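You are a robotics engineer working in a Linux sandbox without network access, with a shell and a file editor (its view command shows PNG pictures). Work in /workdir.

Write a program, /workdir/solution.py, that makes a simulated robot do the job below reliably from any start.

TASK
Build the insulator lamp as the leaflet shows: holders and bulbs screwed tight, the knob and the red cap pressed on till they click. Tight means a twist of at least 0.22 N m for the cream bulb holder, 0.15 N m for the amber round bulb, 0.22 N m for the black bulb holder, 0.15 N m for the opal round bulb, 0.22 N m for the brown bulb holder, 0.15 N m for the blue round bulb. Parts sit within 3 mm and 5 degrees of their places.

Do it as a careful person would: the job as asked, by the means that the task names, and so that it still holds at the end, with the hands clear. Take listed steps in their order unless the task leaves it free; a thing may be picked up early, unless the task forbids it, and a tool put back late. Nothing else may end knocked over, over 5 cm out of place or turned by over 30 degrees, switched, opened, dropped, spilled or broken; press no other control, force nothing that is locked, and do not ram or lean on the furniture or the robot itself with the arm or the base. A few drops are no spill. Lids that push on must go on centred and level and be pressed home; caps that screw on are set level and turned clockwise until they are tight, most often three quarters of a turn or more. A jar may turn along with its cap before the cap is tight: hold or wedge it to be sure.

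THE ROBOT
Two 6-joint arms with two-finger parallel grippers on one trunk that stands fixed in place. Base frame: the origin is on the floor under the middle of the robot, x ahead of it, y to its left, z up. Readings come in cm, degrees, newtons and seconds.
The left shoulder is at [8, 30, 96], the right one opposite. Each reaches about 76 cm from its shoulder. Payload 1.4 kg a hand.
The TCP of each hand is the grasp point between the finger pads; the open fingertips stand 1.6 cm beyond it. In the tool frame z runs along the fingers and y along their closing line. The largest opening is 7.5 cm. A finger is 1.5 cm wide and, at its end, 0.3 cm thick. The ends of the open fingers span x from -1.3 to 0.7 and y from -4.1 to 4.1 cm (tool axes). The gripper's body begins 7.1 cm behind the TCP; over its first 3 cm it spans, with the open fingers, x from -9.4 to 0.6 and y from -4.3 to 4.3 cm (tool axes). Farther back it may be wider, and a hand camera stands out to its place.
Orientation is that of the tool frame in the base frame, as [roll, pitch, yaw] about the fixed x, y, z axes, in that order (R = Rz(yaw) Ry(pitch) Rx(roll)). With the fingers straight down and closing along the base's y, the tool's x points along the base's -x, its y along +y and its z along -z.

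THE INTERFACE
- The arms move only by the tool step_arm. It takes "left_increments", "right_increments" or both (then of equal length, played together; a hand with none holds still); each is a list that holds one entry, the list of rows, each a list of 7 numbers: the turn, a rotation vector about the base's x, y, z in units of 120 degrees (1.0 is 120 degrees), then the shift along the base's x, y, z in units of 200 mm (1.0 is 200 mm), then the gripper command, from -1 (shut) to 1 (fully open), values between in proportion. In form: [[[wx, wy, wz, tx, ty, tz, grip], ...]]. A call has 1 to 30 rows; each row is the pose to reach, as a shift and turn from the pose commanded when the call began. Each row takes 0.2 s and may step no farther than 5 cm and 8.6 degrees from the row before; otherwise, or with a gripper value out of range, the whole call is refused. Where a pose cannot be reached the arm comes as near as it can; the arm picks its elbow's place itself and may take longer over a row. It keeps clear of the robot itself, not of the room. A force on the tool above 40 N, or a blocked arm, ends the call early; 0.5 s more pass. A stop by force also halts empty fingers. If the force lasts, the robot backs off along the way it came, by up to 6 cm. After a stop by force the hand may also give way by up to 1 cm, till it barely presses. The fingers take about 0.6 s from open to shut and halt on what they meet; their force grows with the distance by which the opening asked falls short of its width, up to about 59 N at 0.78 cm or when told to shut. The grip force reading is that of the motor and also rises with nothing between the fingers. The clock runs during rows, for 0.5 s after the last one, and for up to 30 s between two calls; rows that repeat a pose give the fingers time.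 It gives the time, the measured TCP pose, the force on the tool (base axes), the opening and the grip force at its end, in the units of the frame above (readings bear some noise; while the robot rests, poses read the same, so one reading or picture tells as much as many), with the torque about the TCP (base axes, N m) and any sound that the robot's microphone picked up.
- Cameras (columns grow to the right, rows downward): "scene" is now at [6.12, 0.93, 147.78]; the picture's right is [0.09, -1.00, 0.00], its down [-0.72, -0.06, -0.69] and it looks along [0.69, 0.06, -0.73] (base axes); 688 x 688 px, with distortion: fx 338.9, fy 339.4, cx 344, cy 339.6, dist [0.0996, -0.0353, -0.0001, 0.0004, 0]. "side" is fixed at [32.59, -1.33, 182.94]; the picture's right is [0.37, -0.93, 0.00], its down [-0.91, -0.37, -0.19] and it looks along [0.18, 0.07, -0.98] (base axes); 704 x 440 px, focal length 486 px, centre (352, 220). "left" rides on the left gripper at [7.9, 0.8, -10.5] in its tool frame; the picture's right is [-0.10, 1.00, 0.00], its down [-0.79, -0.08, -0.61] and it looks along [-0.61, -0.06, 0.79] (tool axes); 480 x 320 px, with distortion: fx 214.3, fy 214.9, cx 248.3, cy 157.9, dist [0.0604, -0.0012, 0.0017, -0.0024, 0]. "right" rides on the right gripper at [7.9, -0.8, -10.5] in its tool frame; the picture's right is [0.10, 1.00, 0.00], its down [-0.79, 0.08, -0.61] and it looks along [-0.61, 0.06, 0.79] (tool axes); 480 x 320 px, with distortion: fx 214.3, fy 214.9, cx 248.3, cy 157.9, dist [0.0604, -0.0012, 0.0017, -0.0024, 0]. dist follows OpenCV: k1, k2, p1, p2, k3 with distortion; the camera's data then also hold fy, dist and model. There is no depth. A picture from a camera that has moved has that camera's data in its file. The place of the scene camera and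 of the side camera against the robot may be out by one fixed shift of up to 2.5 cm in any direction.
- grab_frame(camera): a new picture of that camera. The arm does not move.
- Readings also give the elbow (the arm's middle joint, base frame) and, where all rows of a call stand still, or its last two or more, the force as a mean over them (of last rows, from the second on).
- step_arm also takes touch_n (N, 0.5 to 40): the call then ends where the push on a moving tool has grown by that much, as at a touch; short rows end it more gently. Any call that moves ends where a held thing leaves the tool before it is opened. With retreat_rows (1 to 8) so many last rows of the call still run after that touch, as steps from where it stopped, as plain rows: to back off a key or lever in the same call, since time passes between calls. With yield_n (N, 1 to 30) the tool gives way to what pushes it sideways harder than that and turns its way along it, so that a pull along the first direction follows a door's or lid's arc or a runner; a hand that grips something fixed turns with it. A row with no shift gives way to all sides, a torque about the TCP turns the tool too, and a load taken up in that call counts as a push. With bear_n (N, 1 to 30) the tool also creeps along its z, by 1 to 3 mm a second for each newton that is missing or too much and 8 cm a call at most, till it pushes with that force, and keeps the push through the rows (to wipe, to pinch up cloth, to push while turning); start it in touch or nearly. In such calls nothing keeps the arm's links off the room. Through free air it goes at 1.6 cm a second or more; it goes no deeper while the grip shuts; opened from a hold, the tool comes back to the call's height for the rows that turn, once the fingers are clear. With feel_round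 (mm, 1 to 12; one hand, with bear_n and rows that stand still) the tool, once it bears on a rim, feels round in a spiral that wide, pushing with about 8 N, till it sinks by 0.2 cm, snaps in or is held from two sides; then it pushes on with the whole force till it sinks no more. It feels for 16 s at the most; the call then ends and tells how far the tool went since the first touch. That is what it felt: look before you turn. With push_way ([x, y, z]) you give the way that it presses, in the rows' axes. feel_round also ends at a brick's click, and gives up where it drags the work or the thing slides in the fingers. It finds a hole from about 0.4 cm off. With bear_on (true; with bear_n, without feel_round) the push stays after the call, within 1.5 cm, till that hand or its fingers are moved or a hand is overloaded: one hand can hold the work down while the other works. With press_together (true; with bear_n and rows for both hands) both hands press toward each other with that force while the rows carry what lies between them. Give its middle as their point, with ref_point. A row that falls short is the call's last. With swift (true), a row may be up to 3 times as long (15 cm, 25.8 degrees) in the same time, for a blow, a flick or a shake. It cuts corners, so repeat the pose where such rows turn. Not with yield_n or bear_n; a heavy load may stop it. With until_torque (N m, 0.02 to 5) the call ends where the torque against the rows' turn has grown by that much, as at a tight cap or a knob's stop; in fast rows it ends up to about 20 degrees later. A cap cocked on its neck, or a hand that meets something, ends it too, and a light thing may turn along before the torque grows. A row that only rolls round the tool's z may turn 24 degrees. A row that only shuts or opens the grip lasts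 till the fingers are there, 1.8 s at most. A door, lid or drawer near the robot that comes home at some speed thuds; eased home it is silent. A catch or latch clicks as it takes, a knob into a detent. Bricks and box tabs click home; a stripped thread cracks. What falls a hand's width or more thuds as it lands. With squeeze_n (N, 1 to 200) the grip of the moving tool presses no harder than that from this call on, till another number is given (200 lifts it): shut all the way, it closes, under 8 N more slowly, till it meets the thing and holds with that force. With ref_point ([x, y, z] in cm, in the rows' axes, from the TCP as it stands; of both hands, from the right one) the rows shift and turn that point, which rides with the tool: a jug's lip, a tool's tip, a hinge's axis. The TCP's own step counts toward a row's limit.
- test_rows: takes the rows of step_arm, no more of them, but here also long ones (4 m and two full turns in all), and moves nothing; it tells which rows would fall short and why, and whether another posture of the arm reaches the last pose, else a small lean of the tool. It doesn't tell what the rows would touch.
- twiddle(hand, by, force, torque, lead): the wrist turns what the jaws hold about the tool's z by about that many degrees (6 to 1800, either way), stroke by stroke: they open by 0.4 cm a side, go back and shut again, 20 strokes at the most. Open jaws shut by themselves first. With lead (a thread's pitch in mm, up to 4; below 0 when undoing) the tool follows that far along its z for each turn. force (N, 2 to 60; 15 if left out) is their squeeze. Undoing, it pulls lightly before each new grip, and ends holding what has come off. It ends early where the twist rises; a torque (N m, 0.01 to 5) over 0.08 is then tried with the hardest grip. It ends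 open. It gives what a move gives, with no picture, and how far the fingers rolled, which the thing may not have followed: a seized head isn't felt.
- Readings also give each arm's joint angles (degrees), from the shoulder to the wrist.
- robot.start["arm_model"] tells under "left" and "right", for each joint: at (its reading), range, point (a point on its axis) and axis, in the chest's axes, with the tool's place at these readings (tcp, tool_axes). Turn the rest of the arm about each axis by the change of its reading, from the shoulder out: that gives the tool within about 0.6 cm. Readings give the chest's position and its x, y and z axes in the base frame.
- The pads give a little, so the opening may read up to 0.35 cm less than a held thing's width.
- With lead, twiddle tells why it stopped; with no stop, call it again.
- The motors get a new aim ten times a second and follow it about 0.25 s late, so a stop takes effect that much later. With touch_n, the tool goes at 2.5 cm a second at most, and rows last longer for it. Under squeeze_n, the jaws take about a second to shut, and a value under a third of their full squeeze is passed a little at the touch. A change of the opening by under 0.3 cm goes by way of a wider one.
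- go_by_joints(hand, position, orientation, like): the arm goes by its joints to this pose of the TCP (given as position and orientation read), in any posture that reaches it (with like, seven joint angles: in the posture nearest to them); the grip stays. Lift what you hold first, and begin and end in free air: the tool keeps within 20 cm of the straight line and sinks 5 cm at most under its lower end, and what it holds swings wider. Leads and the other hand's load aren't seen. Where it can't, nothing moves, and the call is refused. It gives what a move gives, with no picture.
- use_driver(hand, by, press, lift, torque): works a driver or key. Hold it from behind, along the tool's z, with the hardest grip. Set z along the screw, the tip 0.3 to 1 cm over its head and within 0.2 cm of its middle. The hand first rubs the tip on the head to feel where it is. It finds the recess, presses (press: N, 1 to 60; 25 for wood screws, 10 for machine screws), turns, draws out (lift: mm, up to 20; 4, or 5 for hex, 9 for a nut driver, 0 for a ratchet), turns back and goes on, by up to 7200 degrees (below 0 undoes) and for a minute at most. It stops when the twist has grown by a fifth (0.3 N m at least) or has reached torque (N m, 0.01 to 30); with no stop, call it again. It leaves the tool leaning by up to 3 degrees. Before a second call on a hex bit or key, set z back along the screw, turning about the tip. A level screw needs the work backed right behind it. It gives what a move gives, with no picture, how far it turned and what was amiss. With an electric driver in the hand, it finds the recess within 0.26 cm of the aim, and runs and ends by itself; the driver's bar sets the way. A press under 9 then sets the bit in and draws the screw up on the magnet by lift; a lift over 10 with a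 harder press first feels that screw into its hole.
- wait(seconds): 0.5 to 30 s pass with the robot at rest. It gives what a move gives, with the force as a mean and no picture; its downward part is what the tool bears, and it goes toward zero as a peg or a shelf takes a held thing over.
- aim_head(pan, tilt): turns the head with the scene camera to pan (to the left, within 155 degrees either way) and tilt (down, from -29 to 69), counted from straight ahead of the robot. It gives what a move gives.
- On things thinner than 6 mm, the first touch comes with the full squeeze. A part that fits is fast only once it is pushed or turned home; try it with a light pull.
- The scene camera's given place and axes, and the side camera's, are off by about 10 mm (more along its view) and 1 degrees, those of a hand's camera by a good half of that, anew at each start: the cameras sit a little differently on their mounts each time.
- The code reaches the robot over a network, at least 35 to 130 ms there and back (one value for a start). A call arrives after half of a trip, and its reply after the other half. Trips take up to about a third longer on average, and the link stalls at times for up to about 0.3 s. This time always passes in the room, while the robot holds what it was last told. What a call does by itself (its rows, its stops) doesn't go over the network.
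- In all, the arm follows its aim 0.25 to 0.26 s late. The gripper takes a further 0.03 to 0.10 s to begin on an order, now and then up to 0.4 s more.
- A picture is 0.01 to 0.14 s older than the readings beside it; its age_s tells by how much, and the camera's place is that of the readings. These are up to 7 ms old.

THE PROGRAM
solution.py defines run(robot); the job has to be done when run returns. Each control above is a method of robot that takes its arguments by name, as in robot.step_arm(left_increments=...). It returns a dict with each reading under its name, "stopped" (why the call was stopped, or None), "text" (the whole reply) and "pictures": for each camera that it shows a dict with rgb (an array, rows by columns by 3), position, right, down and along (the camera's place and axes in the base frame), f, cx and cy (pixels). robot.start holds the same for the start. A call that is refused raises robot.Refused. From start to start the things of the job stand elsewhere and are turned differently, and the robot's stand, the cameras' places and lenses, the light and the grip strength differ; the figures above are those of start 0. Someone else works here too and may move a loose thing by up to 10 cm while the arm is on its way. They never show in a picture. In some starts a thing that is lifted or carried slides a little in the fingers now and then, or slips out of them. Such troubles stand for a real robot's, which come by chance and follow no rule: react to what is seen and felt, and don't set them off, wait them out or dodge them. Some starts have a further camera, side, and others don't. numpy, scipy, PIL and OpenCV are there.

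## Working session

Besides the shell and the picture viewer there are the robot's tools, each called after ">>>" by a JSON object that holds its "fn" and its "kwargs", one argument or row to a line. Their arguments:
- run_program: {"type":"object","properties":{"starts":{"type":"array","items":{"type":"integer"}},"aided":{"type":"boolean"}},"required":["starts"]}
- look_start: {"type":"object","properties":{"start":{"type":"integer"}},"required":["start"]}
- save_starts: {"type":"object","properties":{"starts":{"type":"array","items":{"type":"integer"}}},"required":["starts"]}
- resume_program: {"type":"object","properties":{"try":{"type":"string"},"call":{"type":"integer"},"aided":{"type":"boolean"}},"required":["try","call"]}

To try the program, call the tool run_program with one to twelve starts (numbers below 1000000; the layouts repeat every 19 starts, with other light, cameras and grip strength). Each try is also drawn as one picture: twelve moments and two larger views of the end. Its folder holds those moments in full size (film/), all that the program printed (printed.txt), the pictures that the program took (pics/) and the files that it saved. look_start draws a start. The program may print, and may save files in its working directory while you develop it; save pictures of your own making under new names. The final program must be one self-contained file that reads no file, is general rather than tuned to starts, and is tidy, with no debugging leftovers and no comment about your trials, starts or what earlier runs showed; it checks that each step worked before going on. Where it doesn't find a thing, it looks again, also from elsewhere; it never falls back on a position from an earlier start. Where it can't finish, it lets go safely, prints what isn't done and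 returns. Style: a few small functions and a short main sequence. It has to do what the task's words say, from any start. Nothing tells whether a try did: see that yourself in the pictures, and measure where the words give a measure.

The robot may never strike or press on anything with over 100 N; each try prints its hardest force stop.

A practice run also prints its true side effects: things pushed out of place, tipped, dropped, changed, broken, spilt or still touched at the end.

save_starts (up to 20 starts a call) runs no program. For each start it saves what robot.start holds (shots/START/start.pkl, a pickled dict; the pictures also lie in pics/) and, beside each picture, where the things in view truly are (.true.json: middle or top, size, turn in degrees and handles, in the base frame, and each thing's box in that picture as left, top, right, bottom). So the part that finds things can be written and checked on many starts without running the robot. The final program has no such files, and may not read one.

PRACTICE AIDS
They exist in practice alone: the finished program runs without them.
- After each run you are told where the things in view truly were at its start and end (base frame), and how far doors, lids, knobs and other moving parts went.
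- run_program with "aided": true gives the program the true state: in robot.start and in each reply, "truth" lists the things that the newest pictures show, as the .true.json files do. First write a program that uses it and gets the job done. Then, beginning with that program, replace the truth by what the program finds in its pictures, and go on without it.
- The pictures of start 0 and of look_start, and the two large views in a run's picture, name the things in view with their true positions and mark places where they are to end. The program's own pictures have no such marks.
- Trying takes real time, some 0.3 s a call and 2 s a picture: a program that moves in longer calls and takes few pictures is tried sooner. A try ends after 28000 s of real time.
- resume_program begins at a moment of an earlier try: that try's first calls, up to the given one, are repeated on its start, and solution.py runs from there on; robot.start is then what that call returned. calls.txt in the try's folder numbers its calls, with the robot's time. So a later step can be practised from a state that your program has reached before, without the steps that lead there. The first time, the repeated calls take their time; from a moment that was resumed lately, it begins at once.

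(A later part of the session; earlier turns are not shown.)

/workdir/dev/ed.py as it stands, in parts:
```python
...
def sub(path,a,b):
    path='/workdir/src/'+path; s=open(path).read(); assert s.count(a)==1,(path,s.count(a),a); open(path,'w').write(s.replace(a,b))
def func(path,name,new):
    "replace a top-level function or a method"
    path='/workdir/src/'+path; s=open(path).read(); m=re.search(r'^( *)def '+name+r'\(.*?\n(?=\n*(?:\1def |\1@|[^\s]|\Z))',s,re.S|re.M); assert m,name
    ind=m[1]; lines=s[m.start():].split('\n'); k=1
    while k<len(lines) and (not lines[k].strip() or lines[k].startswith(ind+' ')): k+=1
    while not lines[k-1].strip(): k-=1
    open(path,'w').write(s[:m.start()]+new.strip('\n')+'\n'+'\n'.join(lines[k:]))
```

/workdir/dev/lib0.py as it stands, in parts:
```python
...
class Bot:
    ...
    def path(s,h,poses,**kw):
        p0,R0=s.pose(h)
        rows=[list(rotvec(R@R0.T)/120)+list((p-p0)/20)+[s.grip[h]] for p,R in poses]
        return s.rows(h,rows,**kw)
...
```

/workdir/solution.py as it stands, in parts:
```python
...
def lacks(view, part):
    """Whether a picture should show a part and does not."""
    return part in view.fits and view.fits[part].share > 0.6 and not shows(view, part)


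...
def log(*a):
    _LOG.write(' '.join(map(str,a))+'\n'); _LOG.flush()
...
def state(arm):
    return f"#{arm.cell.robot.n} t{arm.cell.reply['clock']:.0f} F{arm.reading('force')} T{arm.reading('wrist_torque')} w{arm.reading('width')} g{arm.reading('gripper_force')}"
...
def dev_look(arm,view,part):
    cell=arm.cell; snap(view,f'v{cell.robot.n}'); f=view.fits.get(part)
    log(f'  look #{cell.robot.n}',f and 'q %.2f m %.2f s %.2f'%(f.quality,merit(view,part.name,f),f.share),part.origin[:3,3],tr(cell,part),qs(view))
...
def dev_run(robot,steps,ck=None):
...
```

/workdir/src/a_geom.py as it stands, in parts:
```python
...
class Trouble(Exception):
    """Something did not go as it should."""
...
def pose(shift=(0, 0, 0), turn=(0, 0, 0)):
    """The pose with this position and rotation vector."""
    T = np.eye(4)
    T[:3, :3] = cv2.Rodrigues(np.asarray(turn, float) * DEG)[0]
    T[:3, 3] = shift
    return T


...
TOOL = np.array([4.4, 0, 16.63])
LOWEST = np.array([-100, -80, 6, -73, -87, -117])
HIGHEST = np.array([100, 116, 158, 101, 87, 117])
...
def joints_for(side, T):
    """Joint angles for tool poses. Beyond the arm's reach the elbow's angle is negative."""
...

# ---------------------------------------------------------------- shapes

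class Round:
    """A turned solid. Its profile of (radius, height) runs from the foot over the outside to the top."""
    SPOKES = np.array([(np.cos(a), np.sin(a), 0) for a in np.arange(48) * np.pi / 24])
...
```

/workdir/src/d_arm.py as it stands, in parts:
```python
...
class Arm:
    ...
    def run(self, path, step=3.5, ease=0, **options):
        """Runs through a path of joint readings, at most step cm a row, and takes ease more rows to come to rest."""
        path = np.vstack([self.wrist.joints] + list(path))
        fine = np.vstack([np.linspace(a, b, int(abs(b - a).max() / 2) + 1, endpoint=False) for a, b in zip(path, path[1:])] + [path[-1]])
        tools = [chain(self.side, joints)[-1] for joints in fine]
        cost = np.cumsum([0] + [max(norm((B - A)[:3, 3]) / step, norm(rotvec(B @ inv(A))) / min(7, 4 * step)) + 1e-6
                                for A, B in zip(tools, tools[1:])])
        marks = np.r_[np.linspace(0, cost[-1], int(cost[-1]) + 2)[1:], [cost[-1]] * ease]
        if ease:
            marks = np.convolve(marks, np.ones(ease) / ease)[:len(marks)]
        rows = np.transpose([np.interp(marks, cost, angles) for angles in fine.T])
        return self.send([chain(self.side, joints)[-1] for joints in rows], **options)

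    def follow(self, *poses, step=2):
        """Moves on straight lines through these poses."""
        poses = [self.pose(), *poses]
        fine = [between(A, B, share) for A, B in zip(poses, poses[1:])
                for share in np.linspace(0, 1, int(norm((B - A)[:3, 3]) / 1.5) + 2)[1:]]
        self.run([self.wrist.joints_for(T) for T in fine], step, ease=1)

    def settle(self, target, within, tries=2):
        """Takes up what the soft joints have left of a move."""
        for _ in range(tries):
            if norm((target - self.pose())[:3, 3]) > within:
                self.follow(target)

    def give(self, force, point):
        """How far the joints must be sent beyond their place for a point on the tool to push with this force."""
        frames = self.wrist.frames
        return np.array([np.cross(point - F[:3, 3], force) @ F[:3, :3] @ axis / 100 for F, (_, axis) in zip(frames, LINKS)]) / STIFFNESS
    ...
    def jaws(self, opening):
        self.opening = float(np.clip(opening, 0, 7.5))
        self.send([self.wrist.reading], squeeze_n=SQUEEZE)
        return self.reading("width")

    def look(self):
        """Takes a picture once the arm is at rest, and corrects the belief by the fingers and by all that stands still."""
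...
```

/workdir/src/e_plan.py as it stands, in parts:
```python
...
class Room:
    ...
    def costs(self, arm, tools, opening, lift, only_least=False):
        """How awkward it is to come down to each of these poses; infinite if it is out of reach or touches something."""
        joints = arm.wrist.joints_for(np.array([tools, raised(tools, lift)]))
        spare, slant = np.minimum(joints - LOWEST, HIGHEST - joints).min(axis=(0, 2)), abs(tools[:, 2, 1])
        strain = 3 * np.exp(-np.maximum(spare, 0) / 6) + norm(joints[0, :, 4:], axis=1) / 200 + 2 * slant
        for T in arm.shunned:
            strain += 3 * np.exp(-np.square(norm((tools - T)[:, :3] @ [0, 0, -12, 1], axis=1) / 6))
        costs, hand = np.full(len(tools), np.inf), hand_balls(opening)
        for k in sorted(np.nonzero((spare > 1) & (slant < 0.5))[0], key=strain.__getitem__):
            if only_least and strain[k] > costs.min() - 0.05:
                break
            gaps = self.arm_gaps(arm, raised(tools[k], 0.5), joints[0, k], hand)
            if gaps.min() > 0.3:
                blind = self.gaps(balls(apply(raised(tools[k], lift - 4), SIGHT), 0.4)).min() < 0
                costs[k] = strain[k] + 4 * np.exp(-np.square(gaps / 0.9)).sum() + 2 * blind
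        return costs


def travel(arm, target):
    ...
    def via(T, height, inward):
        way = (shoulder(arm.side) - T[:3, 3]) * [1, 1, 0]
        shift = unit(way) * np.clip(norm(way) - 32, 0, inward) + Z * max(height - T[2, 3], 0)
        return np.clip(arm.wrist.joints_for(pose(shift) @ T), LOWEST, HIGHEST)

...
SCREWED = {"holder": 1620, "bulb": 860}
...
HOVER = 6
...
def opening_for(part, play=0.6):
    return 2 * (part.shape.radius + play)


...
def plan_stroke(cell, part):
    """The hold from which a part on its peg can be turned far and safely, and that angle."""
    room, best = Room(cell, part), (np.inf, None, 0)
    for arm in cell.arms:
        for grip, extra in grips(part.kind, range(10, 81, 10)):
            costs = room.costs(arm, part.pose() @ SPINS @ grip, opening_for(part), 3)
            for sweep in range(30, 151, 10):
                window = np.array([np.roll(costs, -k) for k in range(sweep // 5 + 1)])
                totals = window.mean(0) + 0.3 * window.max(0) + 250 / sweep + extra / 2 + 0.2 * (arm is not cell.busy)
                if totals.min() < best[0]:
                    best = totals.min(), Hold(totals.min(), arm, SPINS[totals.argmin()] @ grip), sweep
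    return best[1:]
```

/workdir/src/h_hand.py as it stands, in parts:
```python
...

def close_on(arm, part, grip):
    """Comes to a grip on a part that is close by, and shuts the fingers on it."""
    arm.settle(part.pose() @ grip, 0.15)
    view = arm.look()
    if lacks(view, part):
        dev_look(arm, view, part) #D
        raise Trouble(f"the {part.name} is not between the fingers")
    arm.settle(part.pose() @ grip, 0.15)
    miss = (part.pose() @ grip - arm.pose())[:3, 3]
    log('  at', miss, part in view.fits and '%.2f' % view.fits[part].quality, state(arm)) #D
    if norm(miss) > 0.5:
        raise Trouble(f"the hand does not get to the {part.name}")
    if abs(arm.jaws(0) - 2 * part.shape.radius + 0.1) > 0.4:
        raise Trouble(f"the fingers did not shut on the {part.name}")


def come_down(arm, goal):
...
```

```bash
cd /workdir; cat src/m_main.py src/z_dev.py; cat dev/ed.py; cat dev/u19.py; cat dev/fake.py
```

```text
# ---------------------------------------------------------------- the job

ATTEMPTS = 8


def loose_parts(cell, name):
    """The parts of this name that are not yet home; they are looked for, from ever more sides, if none is known."""
    for look in [cell.glance] + [lambda arm=arm: look_round(arm) for arm in cell.arms] + [None]:
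        parts = [part for part in cell.parts if part.name == name and not part.step]
        if any(part.seen for part in parts) and cell.base.seen:
            return [part for part in parts if part.seen]
        if not look:
            raise Trouble(f"the {name if cell.base.seen else 'base'} is nowhere to be seen")
        for part in parts:
            part.lost = True
        look()


def move_aside(cell, part, most):
    """Stands a part in a handier place, if picking it up costs less than most."""
    _, hold, rest = plan_fetch(cell, LAST_STEP[part.name], part, by_way_of_table=True)
    log('  aside?', part.name, hold.cost, most) #D
    if rest is None or hold.cost >= most:
        return False
    pick(hold, part)
    set_down(hold.arm, rest)
    return True


def clear_the_way(cell, step):
    """Where a part will be hard to get at, moves that part now, or else a neighbour, or else the base."""
    loose = [part for part in cell.parts if part.seen and not part.parent]
    for part in loose:
        at_risk = part.name == step.name or SLAB.distance(apply(inv(cell.base.pose()), part.foot())) < 17
        later = cost_later(cell, part) if at_risk else 0
        if later > 6: log('  endangered', part.name, part.foot(), later) #D
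        if later < 6 or move_aside(cell, part, min(later - 2, 10)):
            continue
        neighbours = [other for other in loose if 0 < norm(other.foot() - part.foot()) < 20]
        if any(cost_later(cell, part, other) < later - 3 and move_aside(cell, other, 6) for other in neighbours):
            continue
        if later > 9 and not cell.shifted:
            shift, then = plan_shift(cell, part)
            log('  shift?', shift, then) #D
            if then < min(later - 3, 6 + STEPS.index(step)):
                shift_base(cell, shift)


def mount(cell, step):
    """Gets the part of a step onto its peg, by way of the table where one grip cannot do it."""
    for _ in range(6):
        plans = [(*plan_fetch(cell, step, part), part) for part in loose_parts(cell, step.name)]
        cost, hold, rest, part = min(plans, key=lambda plan: plan[0])
        if cost == np.inf:
            raise Trouble(f"no hand can fetch the {step.name}")
        pick(hold, part)
        if rest is not None or not fit_on(hold.arm, step):
            set_down(hold.arm, rest)
        if part.step:
            return part
    raise Trouble(f"the {step.name} does not go on")


def clear_hands(cell):
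    """Puts down or lets go of what the hand at work has, and parks it."""
    arm = cell.busy
    if arm:
        if not arm.held:
            arm.jaws(max(arm.opening, arm.reading("width") + 1))
        arm.follow(raised(arm.pose(), np.clip(TABLE + 20 - arm.pose()[2, 3], 0, 12)))
        if arm.held:
            set_down(arm)
        park(arm)


def do_step(cell, step):
    """Does one step of the leaflet, or what is left of it."""
    if not all(part.seen for part in cell.parts):
        cell.glance()
    part = next((part for part in cell.parts if part.step == step), None)
    if not part:
        clear_the_way(cell, step)
        part = mount(cell, step)
    if part.kind in SCREWED:
        tighten(cell, part)


def persist(cell, action, *arguments):
    """Tries an action until it works, taking stock after each trouble; tells whether it did work."""
    for attempt in range(ATTEMPTS):
        try:
            if attempt:
                clear_hands(cell)
                cell.glance()
            action(cell, *arguments)
            return True
        except Exception as trouble:
            print(f"Trouble: {trouble}")
            log('TROUBLE', trouble, '' if isinstance(trouble, Trouble) else traceback.format_exc()) #D
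    return False


def run(robot):
    cell, to_do = Cell(robot), list(STEPS)
    if persist(cell, survey):
        while to_do and persist(cell, do_step, to_do[0]):
            to_do.pop(0)
    persist(cell, clear_hands)
    print("Not done: " + ", ".join(f"{step.name} ({step.peg})" for step in to_do) if to_do else "The lamp is built.")


# ---- DEV harness
import pickle, time, os, glob, traceback
np.set_printoptions(precision=2,suppress=True,linewidth=200)
_LOG=open('dbg.txt','w'); _TRACE=open('trace.pkl','wb')
def log(*a):
    _LOG.write(' '.join(map(str,a))+'\n'); _LOG.flush()
class Spy:
    def __init__(s,robot): s.r=robot; s.start=robot.start; s.Refused=robot.Refused; s.n=0; s.truth=robot.start.get('truth'); s.pics=0
    def __getattr__(s,k):
        f=getattr(s.r,k)
        def g(**kw):
            r=f(**kw); s.n+=1
            pickle.dump((s.n,k,kw,{a:b for a,b in r.items() if a not in('pictures','text','truth','arm_model')},k=='grab_frame' and camera_pose(r['pictures'][kw['camera']])),_TRACE); _TRACE.flush()
            if k=='grab_frame':
                s.truth=r.get('truth'); s.pic=r['pictures'][kw['camera']]; s.pics+=1
            else:
                ex=[l for l in r['text'].split('\n') if l.strip() and not l.startswith(('stops so far','clock','left_','right_','chest','head','left joints','right joints')) and 'torque grew' not in l]
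                if ex: log(f'   #{s.n} >',' / '.join(ex)[:300])
            return r
        return g
def state(arm):
    return f"#{arm.cell.robot.n} t{arm.cell.reply['clock']:.0f} F{arm.reading('force')} T{arm.reading('wrist_torque')} w{arm.reading('width')} g{arm.reading('gripper_force')}"
def short(n): return n.replace(' bulb holder',' holder').replace(' round','').replace('oak lamp ','')
def truth_of(cell,name,near):
    c=[t for t in cell.robot.truth or [] if short(t['name'])==name]
    return min(c,key=lambda t:norm(np.array(t['centre'])-near)) if c else None
def tr(cell,part):
    t=truth_of(cell,part.name,part.foot()); b=truth_of(cell,'base',part.foot())
    if not t: return ''
    e=apply(part.pose(),part.shape.centre)-t['centre']
    return f"err{e} tilt {t['tilt']} z {t['foot_top_z'][0]}"+(f" base err{cell.base.foot()[:2]-b['centre'][:2]}" if b else '')
def tilt_yaw(T): v=T[:3,1]; yaw=np.degrees(np.arctan2(-v[0],v[1])); return 'tilt %.0f yaw %.0f'%(np.degrees(np.arctan2(T[:2,2]@[np.cos(yaw*DEG),np.sin(yaw*DEG)],-T[2,2])),yaw)
def snap(view,name,s=2):
    im=cv2.resize(np.clip(view.rgb,0,255).astype(np.uint8),None,fx=s,fy=s,interpolation=cv2.INTER_CUBIC)
    for t in view.things:
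        m,sp,sh=view.outline(t,t.pose())
        for u,v in (view.project(apply(inv(view.camera.pose())@t.pose(),m))+.5)*s-.5: cv2.circle(im,(int(round(u)),int(round(v))),0,(255,0,255),-1)
    cv2.imwrite(name+'.jpg',im[:,:,::-1])
def qs(view): return ' '.join('%s%.0f'%(t.name[0]+t.kind[0],f.quality*100) for t,f in view.fits.items() if t.parent or t.name=='base')+' n%d'%len(view.fits)
def dev_held(arm,view,o,q,better):
    part=arm.held; d=inv(o)@part.origin; cell=arm.cell; snap(view,f'v{cell.robot.n}')
    log(f'  held #{cell.robot.n} q %.2f/%.2f'%(q,better),'moved',d[:3,3],rotvec(d)[:2],'axis',part.pose()[:2,2]/DEG,tr(cell,part),qs(view))
def dev_look(arm,view,part):
    cell=arm.cell; snap(view,f'v{cell.robot.n}'); f=view.fits.get(part)
    log(f'  look #{cell.robot.n}',f and 'q %.2f m %.2f s %.2f'%(f.quality,merit(view,part.name,f),f.share),part.origin[:3,3],tr(cell,part),qs(view))
DROP={}; STEP=[0]
def dev_lifted(arm):
    if DROP.pop(STEP[0],None) is not None:
        log('DEV DROP',arm.held.name); o=arm.opening; arm.opening=7.5; arm.cell.call('step_arm',**{arm.side+'_increments':[[[0,0,0,0,0,0,1.0]]]}); arm.cell.call('wait',seconds=1); arm.jaws(0)
CLASSES=('Cell','Arm','Thing','Frame','Camera','Wrist','Belief','Round','Block','Bench','Step')
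def checkpoint(cell,name):
    robot=cell.robot; cell.robot=None; rep=cell.reply; cell.reply={k:v for k,v in rep.items() if k!='pictures'}
    class P(pickle.Pickler):
        def persistent_id(s,o):
            return o.__name__ if isinstance(o,type) and globals().get(o.__name__) is o and o.__name__ in CLASSES else None
    with open(f'ck_{name}_{robot.n}.pkl','wb') as f: P(f).dump((robot.n,cell))
    cell.robot=robot; cell.reply=rep; log('CHECKPOINT',name,'call',robot.n,'clock',rep['clock'])
def restore(robot,path):
    class U(pickle.Unpickler):
        def persistent_load(s,n): return globals()[n]
    robot.n,cell=U(open(path,'rb')).load(); cell.robot=robot; log('restored',cell.reply['clock'],robot.start.get('clock')); return cell
def dev_run(robot,steps,ck=None):
    pickle.dump({k:v for k,v in robot.start.items()},open('start.pkl','wb')); robot=Spy(robot); t0=time.time()
    try:
        if ck: cell=restore(robot,ck)
        else: cell=Cell(robot); persist(cell,survey); log(cell.arms[0].wrist.errors[:6],cell.arms[1].wrist.errors[:6])
        for k in steps:
            STEP[0]=k; log('======',k,STEPS[k],'real %.0f'%(time.time()-t0)); checkpoint(cell,k)
            if not persist(cell,do_step,STEPS[k]): print('FAILED',k); log('FAILED',k); break
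        checkpoint(cell,'end'); persist(cell,clear_hands); snap(cell.glance(),'end'); log('END',cell.reply['clock'],'real %.0f'%(time.time()-t0))
    except Exception: log(traceback.format_exc()); print('CRASH')
import re
def sub(path,a,b):
    path='/workdir/src/'+path; s=open(path).read(); assert s.count(a)==1,(path,s.count(a),a); open(path,'w').write(s.replace(a,b))
def func(path,name,new):
    "replace a top-level function or a method"
    path='/workdir/src/'+path; s=open(path).read(); m=re.search(r'^( *)def '+name+r'\(.*?\n(?=\n*(?:\1def |\1@|[^\s]|\Z))',s,re.S|re.M); assert m,name
    ind=m[1]; lines=s[m.start():].split('\n'); k=1
    while k<len(lines) and (not lines[k].strip() or lines[k].startswith(ind+' ')): k+=1
    while not lines[k-1].strip(): k-=1
    open(path,'w').write(s[:m.start()]+new.strip('\n')+'\n'+'\n'.join(lines[k:]))
"offline plan check of all layouts from ck_0 checkpoints"
import os; os.environ['OMP_NUM_THREADS']='1'; os.environ['OPENBLAS_NUM_THREADS']='1'
import sys,glob,time,pickle,numpy as np; sys.path.insert(0,'/workdir/dev'); import rp
G=rp.load('/workdir/solution.py'); ns=G.ns; Z=G.Z; norm=np.linalg.norm
class R: n=0; start={}; truth=None
def get(st):
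    fs=glob.glob(f'/workdir/runs/*_start{st}/ck_0_*.pkl')+glob.glob(f'/workdir/runs/cks/ck_{st}_*.pkl')
    if not fs:
        S,L=pickle.load(open(f'/workdir/runs/010_start{st}/log.pkl','rb')); r=R(); r.start=S; r.wait=lambda **k:dict(S,stopped=None); cell=G.Cell(r)
        for l in L:
            r.grab_frame=lambda camera:dict(pictures={camera:l['pic']})
            if l['cam']=='scene': cell.glance()
            else: v=cell.arms[l['cam']=='right'].look(); cell.doubt(v); cell.search(v)
        os.makedirs('/workdir/runs/cks',exist_ok=True); os.chdir('/workdir/runs/cks'); CK(cell,st); os.chdir('/tmp/fk'); return cell
    cell=G.restore(R(),fs[-1]); cell.phantoms=[]; cell.shifted=False
    for p in cell.parts: p.lost=False; p.solids=[G.SHAPES[p.kind]]; p.shape=p.solids[0]
    return cell
_n={}; exec(compile(open('/workdir/solution.py').read(),'s','exec'),_n); import types; CK=types.FunctionType(_n['checkpoint'].__code__,ns)
OUT=[]
def ty(T): return G.tilt_yaw(T).split()[1]
def pick(hold,part):
    OUT.append(f"{part.kind[:3]} {hold.arm.side[0].upper()}{ty(part.pose()@hold.grip)}:{hold.cost:.1f}"+(str(part.foot()[:2].round()) if hold.cost>4 else '')); hold.arm.held=part; part.was=part.pose()
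    T=np.linalg.inv(hold.grip); ax=G.unit(T[:3,2]*[1,0,1]); part.parent=hold.arm.wrist; part.origin=G.pose(T[:3,3]*[1,0,1],G.Y*np.degrees(np.arctan2(ax[0],ax[2])))
def set_down(arm,wanted=None):
    part=arm.held; rest,tool=G.place_for(arm,wanted); OUT[-1]+='>%s%s'%(rest[:2,3].round(),'' if rest[2,2]>.9 else 'L'); part.parent=None; part.origin=rest; arm.held=None
def fit_on(arm,step):
    part=arm.held; h=G.seat_hold(G.Room(arm.cell,part),arm,part,step,np.linalg.inv(part.origin)); OUT[-1]+='=%.1f'%h.cost
    if h.cost==np.inf: return False
    part.parent=arm.cell.base; part.origin=G.on_peg(step,0)[0]; part.step=step; arm.held=None; return True
def tighten(cell,part):
    h,sw=G.plan_stroke(cell,part); OUT[-1]+=f"({h.arm.side[0].upper()}{ty(part.pose()@h.grip)},{sw},{h.cost:.1f})" if h else '(NONE)'
def shift_base(cell,shift):
    OUT.append('SHIFT%s'%shift[:2].round(1)); cell.shifted=True; cell.base.origin=G.pose(shift)@cell.base.origin
ns.update(shift_base=shift_base,pick=pick,set_down=set_down,fit_on=fit_on,tighten=tighten,clear_hands=lambda c:0,look_round=lambda a:0,ATTEMPTS=1)
if __name__=='__main__':
  for st in map(int,sys.argv[1:]):
    cell=get(st); cell.glance=lambda:0; OUT.clear(); t=time.time()
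    for step in G.STEPS:
        if not G.persist(cell,G.do_step,step): OUT.append('FAILED '+step.name)
    print(st,st%19,cell.base.foot()[:2].round(),' | '.join(OUT),'%.0fs'%(time.time()-t),flush=True)
"kinematic stand-in with oracle perception: catches crashes before a real try"
import sys,os,pickle,json,glob,numpy as np,time
os.makedirs('/tmp/fk',exist_ok=True); os.chdir('/tmp/fk')
ns={'__name__':'sol'}; exec(compile(open('/workdir/solution.py').read(),'solution.py','exec'),ns)
from scipy.spatial.transform import Rotation
G=type('G',(),{'__getattr__':lambda s,k:ns[k]})(); CELL=[]; ORACLE=[]
_init=G.Cell.__init__
def init(s,r): CELL.append(s); _init(s,r)
G.Cell.__init__=init
_fit,_merit=G.View.fit,G.merit
def fit(s,thing,T,cov):
    if not ORACLE: return _fit(s,thing,T,cov)
    return G.Fit(np.zeros(6),np.zeros((6,6)),np.zeros(6),.8,.9,100,np.full((30,2),100.))
G.View.fit=fit; ns['merit']=lambda v,n,f:.8 if ORACLE else _merit(v,n,f); ns['snap']=lambda *a:0
class Fake:
    class Refused(Exception): pass
    def __init__(s,st):
        s.start,s.L=pickle.load(open(f'/workdir/runs/010_start{st}/log.pkl','rb')); s.r=dict(s.start); s.turn=0
        s.T={h:G.pose(s.r[h+'_position'],Rotation.from_euler('xyz',s.r[h+'_orientation'],degrees=True).as_rotvec(degrees=True)) for h in ('left','right')}
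        s.M={h:np.linalg.inv(s.T[h])@G.camera_pose(s.start['pictures'][h]) for h in s.T}
    def step_arm(s,**kw):
        r=dict(s.r); r['text']=''; r['stopped']=None; caller=[f.name for f in G.traceback.extract_stack()]
        for arm in CELL[0].arms:
            h=arm.side
            if h+'_increments' in kw:
                rows=np.array(kw[h+'_increments'][0]); assert len(rows)<=30; prev=s.T[h]; json.dumps(kw)
                for w in rows:
                    T=G.pose((0,0,0),w[:3]*120)@s.T[h]; T[:3,3]=s.T[h][:3,3]+w[3:6]*20
                    assert np.linalg.norm((T-prev)[:3,3])<=5 and np.linalg.norm(G.rotvec(T@np.linalg.inv(prev)))<=8.6 and abs(w[6])<=1; prev=T
                if 'press_home' in caller or 'holds_fast' in caller: T=s.T[h]; r['heard']='snap'
                if 'until_torque' in kw:
                    s.turn+=1
                    if s.turn%5 in(4,0): T=s.T[h]; r['stopped']='the torque grew'
                s.T[h]=T; r[h+'_position']=T[:3,3].tolist(); r[h+'_orientation']=Rotation.from_matrix(T[:3,:3]).as_euler('xyz',degrees=True).tolist(); r['clock']+=.2*len(rows)+.5
                near=min(CELL[0].parts,key=lambda p:np.linalg.norm(G.apply(p.pose(),p.shape.centre)-arm.pose()[:3,3]))
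                r[h+'_width']=(w[6]+1)*3.75 or (0.9 if 'shift_base' in caller else 2*(arm.held or near).shape.radius)
        s.r=r; return r
    def wait(s,**kw): return s.step_arm()
    aim_head=test_rows=wait
    def grab_frame(s,camera):
        p=dict(s.L[0]['pic'])
        if camera in s.T:
            ORACLE[:]=[1]; p=dict(s.L[1]['pic']); C=s.T[camera]@s.M[camera]; p.update(position=C[:3,3],right=C[:3,0],down=C[:3,1],along=C[:3,2],rgb=p['rgb']*0+100)
        return dict(pictures={camera:p})
t=time.time(); G.dev_run(Fake(int(sys.argv[1])),range(int(sys.argv[2]))); print('real',time.time()-t)
```

```bash
cd /workdir; cp -r src src_016; cat > /tmp/e1.py <<'EOF'
import sys; sys.path.insert(0,'/workdir/dev')
from ed import *
sub('a_geom.py','LOWEST = np.array([-100, -80, 6, -73, -87, -117])','LOWEST = np.array([-100, -80, 19, -73, -87, -117])')
sub('a_geom.py','''

# ---------------------------------------------------------------- shapes
''','''

def eased(joints):
    """These joint angles with the elbow kept bent, since a stretched arm is hard to steer."""
    bend = max(LOWEST[2] - max(joints[2], 0), 0)
    return joints + [0, -0.49 * bend, bend + max(-joints[2], 0), -0.51 * bend, 0, 0]


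# ---------------------------------------------------------------- shapes
''')
sub('d_arm.py','path = np.vstack([self.wrist.joints] + list(path))','path = np.vstack([self.wrist.joints] + [eased(joints) for joints in path])')
sub('e_plan.py','return np.clip(arm.wrist.joints_for(pose(shift) @ T), LOWEST, HIGHEST)','return np.clip(eased(arm.wrist.joints_for(pose(shift) @ T)), LOWEST, HIGHEST)')
sub('e_plan.py','''        strain = 3 * np.exp(-np.maximum(spare, 0) / 6) + norm(joints[0, :, 4:], axis=1) / 200 + 2 * slant
''','''        stretch = np.exp((LOWEST[2] - np.maximum(joints[:, :, 2].min(0), LOWEST[2])) / 18)
        strain = 3 * np.exp(-np.maximum(spare, 0) / 6) + stretch + norm(joints[0, :, 4:], axis=1) / 200 + 2 * slant
''')
sub('e_plan.py','opening_for(part), 3)\n            for sweep','opening_for(part), HOVER)\n            for sweep')
func('d_arm.py','settle','''
    def settle(self, target, within, tries=2):
        """Takes up what the soft joints have left of a move; tells what is left then, in units of the tolerances."""
        for again in range(tries, -1, -1):
            miss = norm((target - self.pose())[:3, 3] / within)
            if miss < 1 or not again:
                return miss
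            self.follow(target)
''')
func('h_hand.py','close_on','''
def close_on(arm, part, grip):
    """Comes to a grip on a part that is close by, and shuts the fingers on it."""
    within = [0.2, 0.2, 0.3] if part.kind in SCREWED else 0.17
    arm.settle(part.pose() @ grip, within)
    view = arm.look()
    if lacks(view, part):
        dev_look(arm, view, part) #D
        raise Trouble(f"the {part.name} is not between the fingers")
    miss = arm.settle(part.pose() @ grip, within, tries=3)
    log('  at', (part.pose() @ grip - arm.pose())[:3, 3], part in view.fits and '%.2f' % view.fits[part].quality, 'e%.0f' % arm.wrist.joints[2], state(arm)) #D
    if miss > 3:
        raise Trouble(f"the hand does not get to the {part.name}")
    if abs(arm.jaws(0) - 2 * part.shape.radius + 0.1) > 0.4:
        raise Trouble(f"the fingers did not shut on the {part.name}")
''')
EOF
python /tmp/e1.py; cat > dev/r0.py <<'EOF'
def run(robot):
    dev_run(robot,range(17))
EOF
./mk.sh dev/r0.py; mkdir -p /tmp/fk; cp solution.py /tmp/sol_a.py; sed -i "s#'/workdir/solution.py'#os.environ.get('SOL','/workdir/solution.py')#g" dev/u19.py
(SOL=/tmp/sol_a.py python dev/u19.py 19 24 25 32 27 30 31 20 21 22 23 26 28 29 33 34 35 36 37 > /tmp/u19a.txt 2>&1 &) ; cat dev/rp.py; cat dev/sh.py; ls runs | tail -20; ls runs/016_start40 | head -30
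```

```text
"replay a run offline: load(run, sol) -> namespace G and a robot that gives the logged replies"
import sys,os,pickle,json,glob,re,numpy as np,cv2
class Stop(BaseException): pass
def picture(path):
    p=json.load(open(path[:-4]+'.json')); p['rgb']=cv2.imread(path)[:,:,::-1].copy(); return p
def trace(run):
    out=[]
    with open(run+'/trace.pkl','rb') as f:
        while True:
            try: out.append(pickle.load(f))
            except EOFError: return out
class Replay:
    class Refused(Exception): pass
    def __init__(s,run,stop=10**9):
        s.run,s.stop,s.T,s.k=run,stop,trace(run),0
        s.start=pickle.load(open(run+'/start.pkl','rb')) if os.path.exists(run+'/start.pkl') else pickle.load(open('/workdir/runs/010_start%s/log.pkl'%run.split('start')[1],'rb'))[0]
        s.files=dict(zip([t[0] for t in s.T if t[1]=='grab_frame'],[f for f in sorted(glob.glob(run+'/pics/*.png'),key=lambda f:int(os.path.basename(f).split('_')[0])) if not os.path.basename(f).startswith('000')]))
        s.first=s.T[0][0]
    def seek(s,n): s.k=n+1-s.first
    def __getattr__(s,name):
        def f(**kw):
            n,k,kw0,r,_=s.T[s.k]
            if n>s.stop: raise Stop
            if k!=name: raise Stop(f'diverged at {n}: {name} vs {k}')
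            s.k+=1; r=dict(r,text='')
            if k=='grab_frame': r['pictures']={kw0['camera']:picture(s.files[n])}
            return r
        return f
def load(sol):
    os.makedirs('/tmp/fk',exist_ok=True); os.chdir('/tmp/fk')
    ns={'__name__':'sol'}; exec(compile(open(sol).read(),sol,'exec'),ns); ns['checkpoint']=lambda *a:0; ns['snap']=lambda *a:0
    return type('G',(),{'__getattr__':lambda s,k:ns[k],'ns':ns})()
def at_step(G,run,step,stop):
    R=Replay(run,stop); spy=G.Spy(R); cell=G.restore(spy,glob.glob(f'{run}/ck_{step}_*.pkl')[0]); R.seek(spy.n); return cell
"sheet of overlays: sh.py start:call ... -> /tmp/s.png"
import sys,cv2,numpy as np,glob
ims=[]
for a in sys.argv[1:]:
    st,c=a.split(':'); f=sorted(glob.glob(f'/workdir/runs/*_start{st}/'+(f'v{c}.jpg' if c.isdigit() else c)))[-1]; im=cv2.imread(f); im=cv2.resize(im,(720,480) if im.shape[0]!=im.shape[1] else (480,480),interpolation=cv2.INTER_AREA)
    im=cv2.copyMakeBorder(im,0,0,0,720-im.shape[1],cv2.BORDER_CONSTANT); cv2.putText(im,a,(5,20),0,.7,(0,255,255),2); ims.append(im)
if len(ims)%2 and len(ims)>1: ims.append(ims[0]*0)
cv2.imwrite('/tmp/s.png',np.vstack([np.hstack(ims[i:i+2]) for i in range(0,len(ims),2)]))
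014_start38
016_start39
016_start40
016_start41
016_start42
016_start43
016_start44
016_start45
016_start46
016_start49
016_start50
016_start51
016_start57
017_start22
017_start43
017_start57
cks
sol013.py
sol014.py
sol016.py
calls.txt
ck_0_29.pkl
ck_10_573.pkl
ck_11_599.pkl
ck_1_56.pkl
ck_2_95.pkl
ck_3_136.pkl
ck_4_387.pkl
ck_5_416.pkl
ck_6_438.pkl
ck_7_479.pkl
ck_8_522.pkl
ck_9_551.pkl
ck_end_692.pkl
dbg.txt
end.jpg
film
film.png
pics
printed.txt
solution.py
start.pkl
trace.pkl
v116.jpg
v123.jpg
v125.jpg
v127.jpg
v132.jpg
v136.jpg
v140.jpg
```

```bash
cd /workdir; python dev/cl.py runs/016_start40 2>/dev/null | awk '/====== 11/,0' | cut -c1-200 | head -70; echo; python dev/cl.py runs/016_start39 2>/dev/null | awk '/====== 11/,0' | cut -c1-200 | head -50
```

```text
(no output)
```

```bash
cd /workdir; cat dev/cl.py; awk '/====== 11/,0' runs/016_start40/dbg.txt | cut -c1-180 | head -60
```

```text
"compact log: cl.py run_dir [from_step to_step]"
import sys,re
L=open(sys.argv[1]+'/dbg.txt').read().split('\n'); a,b=(int(sys.argv[2]),int(sys.argv[3])) if len(sys.argv)>3 else (0,99)
k=-1; out=''; held=None; sink=None; st=[]
def sq(s): return re.sub(r'\s+',' ',s).replace('[ ','[').replace(' ]',']')
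for l in L:
    if l.startswith('======'): k=int(l.split()[1])
    if not a<=k<=b: continue
    if not l.startswith('  stroke') and not l.startswith('  at') and st: out+='\n   strokes '+' '.join(st); st=[]
    if l.startswith('CHECK'): m=l.split(); out+=f'\n== {m[1]} #{m[3]} t{float(m[5]):.0f}'
    elif l.startswith(('PICK','TIGHTEN','SET')): out+='\n '+sq(l)
    elif l.startswith('FIT'): out+='\n  FIT '+sq(l.split(')')[1])
    elif l.startswith('  held'): held=l
    elif l.startswith('  lined'):
        m=re.search(r'#(\d+) q (\S+).*?(err(\[.*?\]) tilt (\d+).*base err(\[.*?\]))?[^\[\]]*$',held)
        import numpy as np
        m2=re.search(r'err\[(.*?)\] tilt (\d+).*base err\[(.*?)\]',held)
        out+=f' #{m[1]} q{m[2][:4]}'
        if m2: out+=' rel%s t%s'%(np.round(np.array(m2[1].split(),float)[:2]-np.array(m2[3].split(),float),2),m2[2])
    elif l.startswith('    sink'): sink=l
    elif l.startswith('  stroke'): m=l.split(); st.append(m[1][1:]+('!' if m[6]=='True' else ''))
    elif l.startswith(('TROUBLE','FAILED','END','   #','  SLID','  tight','  doubt','  find','  pull','Traceback')) or 'Error' in l: out+=' | '+sq(l)[:110]
    if sink and not l.startswith('    sink'): out+=' '+sq(sink.split(']')[0])+']'; sink=None
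print(out)
====== 11 Step(name='cream holder', peg='short rod', seat=4.8) real 1842
CHECKPOINT 11 call 599 clock 1051.6
PICK cream holder left [ 41.02 -20.97  74.  ] cost 0.25 tilt 40 yaw -62
  look #601 q 0.66 m 0.04 s 0.76 [ 41.06 -20.88  74.  ] err[-0.14  0.22  0.  ] tilt 0 z 74.0 base err[-0.31  0.32]  n4
  drop cream holder [ 41.06 -20.88  74.  ]
  found cream holder [ 47.89 -18.8   75.89] [-0.86 -0.52  0.  ] err[ 4.55  1.   -0.61] tilt 0 z 74.0 base err[-0.31  0.32]
TROUBLE the cream holder is not where it was 
  doubt cream holder [ 47.9  -18.8   75.89] 0.28 0.24
  found cream holder [ 39.37 -19.93  75.89] [ 0.85 -0.53  0.  ] err[ 0.3  -0.14 -0.61] tilt 0 z 74.0 base err[-0.3   0.32]
PICK cream holder right [ 39.37 -19.93  75.89] cost 0.75 tilt -20 yaw -32
  look #608 q 0.38 m 0.34 s 1.00 [ 39.45 -19.94  75.89] err[ 0.38 -0.15 -0.61] tilt 0 z 74.0 base err[-0.27  0.33]  n4
  look #614 q 0.28 m 0.22 s 1.00 [ 39.46 -19.97  75.89] err[ 0.39 -0.18 -0.61] tilt 0 z 74.0 base err[-0.27  0.3 ]  n4
TROUBLE the cream holder is not between the fingers 
PICK cream holder right [ 39.48 -19.95  75.89] cost 3.66 tilt -20 yaw -33
  look #620 q 0.28 m 0.20 s 1.00 [ 39.53 -19.97  75.89] err[ 0.44 -0.21 -0.61] tilt 0 z 74.0 base err[-0.25  0.29]  n5
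  drop cream holder [ 39.53 -19.97  75.89]
  missing cream holder [ 39.53 -19.97  75.89] [ 0.84 -0.54  0.  ] False
TROUBLE the cream holder is not where it was 
   #622 > right hand out of reach, approached as far as the arm can: row 6 (row 6: joint 4 at its end (1 is at the shoulder); short by 1.5 cm and 0.0 degrees)
  found cream holder [ 39.57 -19.99  75.89] [ 0.84 -0.54  0.  ] err[ 0.47 -0.23 -0.61] tilt 0 z 74.0 base err[-0.24  0.29]
PICK cream holder right [ 39.57 -19.99  75.89] cost 5.38 tilt -11 yaw -33
  look #626 q 0.25 m 0.25 s 1.00 [ 39.63 -20.01  75.89] err[ 0.54 -0.25 -0.61] tilt 0 z 74.0 base err[-0.23  0.29] bc65 cs79 bb57 n8
  drop cream holder [ 39.63 -20.01  75.89]
  missing cream holder [ 39.63 -20.01  75.89] [ 0.84 -0.54  0.  ] False
TROUBLE the cream holder is not where it was 
  found cream holder [ 39.61 -20.    75.89] [ 0.84 -0.54  0.  ] err[ 0.52 -0.24 -0.61] tilt 0 z 74.0 base err[-0.23  0.29]
PICK cream holder right [ 39.61 -20.    75.89] cost 6.29 tilt -10 yaw -32
  look #632 q 0.33 m 0.32 s 1.00 [ 39.6  -20.01  75.89] err[ 0.51 -0.25 -0.61] tilt 0 z 74.0 base err[-0.24  0.27]  n4
  look #636 q 0.24 m 0.24 s 1.00 [ 39.58 -20.    75.89] err[ 0.49 -0.24 -0.61] tilt 0 z 74.0 base err[-0.25  0.28]  n4
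TROUBLE the cream holder is not between the fingers 
   #638 > right hand out of reach, approached as far as the arm can: row 7 (row 7: joint 4 at its end (1 is at the shoulder); short by 1.0 cm and 0.0 degrees)
PICK cream holder right [ 39.55 -20.03  75.89] cost 9.95 tilt -21 yaw -31
  look #642 q 0.30 m 0.22 s 0.93 [ 39.59 -20.04  75.89] err[ 0.53 -0.23 -0.61] tilt 0 z 74.0 base err[-0.24  0.28] bc64 bb72 n6
  drop cream holder [ 39.59 -20.04  75.89]
  missing cream holder [ 39.59 -20.04  75.89] [ 0.86 -0.51  0.  ] False
TROUBLE the cream holder is not where it was 
  found cream holder [ 43.72 -18.95  75.89] [-0.56 -0.83  0.  ] err[ 1.11  0.08 -0.61] tilt 0 z 74.0 base err[-0.24  0.29]
PICK cream holder right [ 43.72 -18.95  75.89] cost 8.04 tilt 48 yaw 56
  look #648 q 0.14 m 0.11 s 0.88 [ 43.73 -18.94  75.89] err[ 1.12  0.1  -0.61] tilt 0 z 74.0 base err[-0.22  0.29] wi56 cs74 bc55 bk48 wi54 sc68 bb71 gi46 bc61 rc74 bi49 bc13 n18
  drop cream holder [ 43.73 -18.94  75.89]
  found cream holder [ 41.25 -21.01  74.  ] [0. 0. 1.] err[0.05 0.09 0.  ] tilt 0 z 74.0 base err[-0.22  0.29]
TROUBLE the cream holder is not where it was 
PICK cream holder left [ 41.25 -21.01  74.  ] cost 2.02 tilt 55 yaw -52
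  look #655 q 0.63 m 0.60 s 0.79 [ 41.21 -20.88  74.  ] err[0.01 0.22 0.  ] tilt 0 z 74.0 base err[-0.22  0.3 ]  n5
  at [-0.09 -0.05  0.01] 0.72 #659 t1279 F[-0.2  0.1  1.3] T[-0.01  0.03 -0.02] w4.99 g0.0
  held #662 q 0.64/0.64 moved [-0.12 -0.01 -0.06] [0.07 1.7 ] axis [ 1.4  -2.68] err[ 0.03  0.17 -0.08] tilt 1 z 78.7 base err[-0.22  0.31]  n3
FIT Step(name='cream holder', peg='short rod', seat=4.8) cost 0.11 tilt 57 yaw 11
  moving [ 0.14 -0.01 -0.02]
  held #665 q 0.74/0.74 moved [ 0.   -0.    0.01] [0.08 0.43] axis [-0.56  0.39] err[-0.15  0.34 -0.08] tilt 3 z 87.5 base err[-0.07  0.39] bb66 bi61 gi56 n3
  moving [ 0.13 -0.    0.05]
  held #668 q 0.74/0.74 moved [ 0.01 -0.    0.  ] [-0.02 -0.01] axis [-0.4   0.36] err[-0.12  0.4  -0.  ] tilt 3 z 85.3 base err[-0.04  0.38] bi57 gi79 wi71 bb69 n4
  lined up [-0.08  0.05 -0.11] #669 t1291 F[-1.1 -0.6 -0.3] T[-0.01 -0.01  0.01] w3.71 g53.0
   probe -0.15 0
    sink [-0.19 -0.02  0.6 ] out -0.03 r 0.2 [-3.4 -0.2  4.6] [-0.13 -0.02]
  held #671 q 0.74/0.74 moved [ 0.01 -0.    0.  ] [-0.06 -0.16] axis [-0.61  0.07] err[-0.08  0.29 -0.04] tilt 3 z 83.7 base err[-0.04  0.37] bi62 gi67 wi74 bb77 n4
  started [-0.14  0.07  0.27] #673 t1298 F[-2.6  0.8  2.4] T[-0.21 -0.03  0.08] w3.73 g53.2
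  pull 0.025808137876794035 #675 t1301 F[ 2.9 -0.1 -3.1] T[-0.28 -0.2   0.04] w3.73 g52.8
  look #679 q 0.59 m 0.53 s 0.89 [ 1.42 10.25  9.39] err[-0.19  0.33 -0.01] tilt 0 z 83.4 base err[-0.09  0.29] ch59 gi75 sc89 wi56 bb57 wi87 cs82 bc57 n9
TIGHTEN cream holder left cost 2.45 130 tilt 40 yaw 56
  look #681 q 0.56 m 0.41 s 0.87 [ 1.42 10.25  9.33] err[-1.14  0.58 -0.07] tilt 0 z 83.4 base err[-0.81  0.5 ] ch56 n1
```

```bash
cd /workdir; awk '/====== 11/,0' runs/016_start39/dbg.txt | cut -c1-180 | head -50
```

```text
====== 11 Step(name='cream holder', peg='short rod', seat=4.8) real 1356
CHECKPOINT 11 call 375 clock 687.9
PICK cream holder right [ 23.89 -28.82  74.  ] cost 0.10 tilt -30 yaw 9
  look #377 q 0.76 m 0.37 s 1.00 [ 23.9  -28.83  74.  ] err[-0.2  -0.13  0.  ] tilt 0 z 74.0 base err[ 0.03 -0.01]  n4
  at [0.08 0.07 0.14] 0.58 #383 t704 F[-0.8  0.2  1.2] T[ 0.01  0.01 -0.03] w4.95 g0.0
DEV DROP cream holder
TROUBLE the cream holder slipped out of the fingers 
  found cream holder [ 82.89 -12.02  75.89] [0.06 1.   0.  ] err[58.83 19.17 -0.61] tilt 0 z 74.0 base err[ 0.02 -0.01]
  endangered cream holder [ 82.89 -12.02  75.89] inf
  aside? cream holder inf 10
  shift? None inf
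TROUBLE no hand can fetch the cream holder 
  endangered cream holder [ 82.86 -12.03  75.89] inf
  aside? cream holder inf 10
  shift? None inf
TROUBLE no hand can fetch the cream holder 
  endangered cream holder [ 82.86 -12.03  75.89] inf
  aside? cream holder inf 10
  shift? None inf
TROUBLE no hand can fetch the cream holder 
  endangered cream holder [ 82.83 -12.03  75.89] inf
  aside? cream holder inf 10
  shift? None inf
TROUBLE no hand can fetch the cream holder 
  endangered cream holder [ 82.82 -12.03  75.89] inf
  aside? cream holder inf 10
  shift? None inf
TROUBLE no hand can fetch the cream holder 
  endangered cream holder [ 82.8  -12.03  75.89] inf
  aside? cream holder inf 10
  shift? None inf
TROUBLE no hand can fetch the cream holder 
  endangered cream holder [ 82.79 -12.03  75.89] inf
  aside? cream holder inf 10
  shift? None inf
TROUBLE no hand can fetch the cream holder 
FAILED 11
CHECKPOINT end call 398 clock 718.1
END 718.1 real 1505
```

```bash
cd /workdir; for d in runs/016_start*; do echo $d; awk '/====== 0/,0' $d/dbg.txt | grep -E "found|slipped|DEV DROP|missing|doubt" | cut -c1-150 | uniq | head -14; done 2>&1 | cut -c1-150 | grep -v "^$" | head -130; cat /tmp/u19a.txt
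```

```text
runs/016_start39
DEV DROP red cap
TROUBLE the red cap slipped out of the fingers 
  found red cap [35.9   4.33 74.  ] [0. 0. 1.] 
  doubt red cap [35.9   4.23 74.  ] 0.00 0.00
  found red cap [33.23  9.36 74.  ] [0. 0. 1.] 
DEV DROP brown insulator
TROUBLE the brown insulator slipped out of the fingers 
  found brown insulator [39.72 36.57 74.  ] [0. 0. 1.] err[-0.08  0.27 -0.  ] tilt 0 z 74.0 base err[-0.05  0.02]
DEV DROP cream holder
TROUBLE the cream holder slipped out of the fingers 
  found cream holder [ 82.89 -12.02  75.89] [0.06 1.   0.  ] err[58.83 19.17 -0.61] tilt 0 z 74.0 base err[ 0.02 -0.01]
runs/016_start40
DEV DROP black knob
TROUBLE the black knob slipped out of the fingers 
  found black knob [36.17 35.4  74.  ] [0. 0. 1.] 
DEV DROP brass cup
TROUBLE the brass cup slipped out of the fingers 
  found brass cup [60.87 33.03 74.  ] [0. 0. 1.] err[-0.13  0.33  0.  ] tilt 0 z 74.0 base err[-0.19  0.25]
TROUBLE the white insulator slipped out of the fingers 
  found white insulator [34.13 40.8  74.  ] [0. 0. 1.] err[-0.47  0.4  -0.  ] tilt 180 z 74.0 base err[-0.39  0.37]
DEV DROP copper sleeve
TROUBLE the copper sleeve slipped out of the fingers 
  found copper sleeve [39.85 26.71 74.  ] [0. 0. 1.] err[-0.35  0.31 -0.02] tilt 0 z 74.0 base err[-0.35  0.35]
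  found cream holder [ 47.89 -18.8   75.89] [-0.86 -0.52  0.  ] err[ 4.55  1.   -0.61] tilt 0 z 74.0 base err[-0.31  0.32]
  doubt cream holder [ 47.9  -18.8   75.89] 0.28 0.24
  found cream holder [ 39.37 -19.93  75.89] [ 0.85 -0.53  0.  ] err[ 0.3  -0.14 -0.61] tilt 0 z 74.0 base err[-0.3   0.32]
runs/016_start41
  found brass cup [40.5 38.2 74. ] [0. 0. 1.] err[-0.3  0.5  0. ] tilt 0 z 74.0 base err[-0.07  0.05]
  doubt brass cup [40.49 38.21 74.  ] 0.20 0.19
  found brass cup [41.68 37.21 74.  ] [0. 0. 1.] err[-0.12  0.31  0.  ] tilt 0 z 74.0 base err[-0.08  0.06]
TROUBLE the brass cup slipped out of the fingers 
  found brass cup [39.81 37.15 74.  ] [0. 0. 1.] err[-0.19  0.35  0.  ] tilt 0 z 74.0 base err[-0.07  0.08]
DEV DROP steel collar
TROUBLE the steel collar slipped out of the fingers 
  found steel collar [59.26 11.1  74.  ] [0. 0. 1.] err[ 0.06  0.2  -0.02] tilt 0 z 74.0 base err[-0.03  0.07]
TROUBLE the white insulator slipped out of the fingers 
  found white insulator [53.49 31.37 76.2 ] [-0.67  0.74  0.  ] err[-0.01  0.2   0.1 ] tilt 90 z 73.1 base err[-0.04 -0.01]
DEV DROP black holder
TROUBLE the black holder slipped out of the fingers 
  found black holder [ 40.32 -21.66  74.  ] [0. 0. 1.] err[ 0.22 -0.06  0.  ] tilt 0 z 74.0 base err[-0.15  0.16]
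DEV DROP blue bulb
runs/016_start42
DEV DROP brass cup
TROUBLE the brass cup slipped out of the fingers 
  found brass cup [29.7   9.98 74.  ] [0. 0. 1.] err[-0.2   0.28  0.  ] tilt 0 z 74.0 base err[-0.11  0.1 ]
  found copper sleeve [40.46 34.75 74.  ] [0. 0. 1.] err[ 0.16  0.05 -0.02] tilt 0 z 74.0 base err[-0.01  0.05]
DEV DROP white insulator
TROUBLE the white insulator slipped out of the fingers 
  found white insulator [28.79 45.93 74.  ] [0. 0. 1.] err[ 0.09  0.13 -0.  ] tilt 0 z 74.0 base err[-0.01  0.01]
  found white insulator [34.24 48.73 74.  ] [0. 0. 1.] err[ 0.14  0.13 -0.  ] tilt 0 z 74.0 base err[-0.02  0.01]
DEV DROP brown holder
TROUBLE the brown holder slipped out of the fingers 
  found brown holder [62.17 -5.39 74.  ] [0. 0. 1.] err[ 0.17 -0.09  0.  ] tilt 0 z 74.0 base err[-0.13  0.06]
runs/016_start43
  missing brass cup [ 49.45 -50.79  74.  ] [0. 0. 1.] False
  found brass cup [50.18 23.66 74.  ] [0. 0. 1.] err[-0.12 -0.14  0.  ] tilt 0 z 74.0 base err[ 0.01 -0.22]
runs/016_start44
runs/016_start45
TROUBLE the white insulator slipped out of the fingers 
  found white insulator [47.15 30.53 74.  ] [0. 0. 1.] err[ 0.45  0.33 -0.  ] tilt 0 z 74.0 base err[0.15 0.09]
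runs/016_start46
TROUBLE the steel collar slipped out of the fingers 
  found steel collar [37.35 21.2  74.  ] [0. 0. 1.] err[-0.05  0.   -0.02] tilt 0 z 74.0 base err[-0.04 -0.07]
TROUBLE the steel collar slipped out of the fingers 
  found steel collar [37.02 24.57 74.  ] [0. 0. 1.] err[-0.08 -0.03 -0.02] tilt 0 z 74.0 base err[-0.02 -0.08]
runs/016_start49
TROUBLE the green insulator slipped out of the fingers 
  found green insulator [66.06 27.4  76.2 ] [ 0.99 -0.16  0.  ] err[0.13 0.41 0.1 ] tilt 90 z 73.3 base err[0.13 0.34]
runs/016_start50
TROUBLE the copper sleeve slipped out of the fingers 
  found copper sleeve [34.75  1.53 74.  ] [0. 0. 1.] err[-0.05  0.43 -0.02] tilt 0 z 74.0 base err[0.06 0.37]
TROUBLE the white insulator slipped out of the fingers 
  found white insulator [63.16 44.47 76.2 ] [0.5  0.86 0.  ] err[0.47 0.72 0.1 ] tilt 90 z 73.1 base err[0.04 0.41]
runs/016_start51
runs/016_start57
TROUBLE the brass cup slipped out of the fingers 
  found brass cup [69.89 43.77 74.  ] [0. 0. 1.] err[ 0.79 -0.03  0.  ] tilt 0 z 74.0 base err[ 0.55 -0.16]
TROUBLE the copper sleeve slipped out of the fingers 
  found copper sleeve [43.45 -1.05 74.  ] [0. 0. 1.] err[ 0.55 -0.25 -0.02] tilt 0 z 74.0 base err[ 0.59 -0.23]
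```

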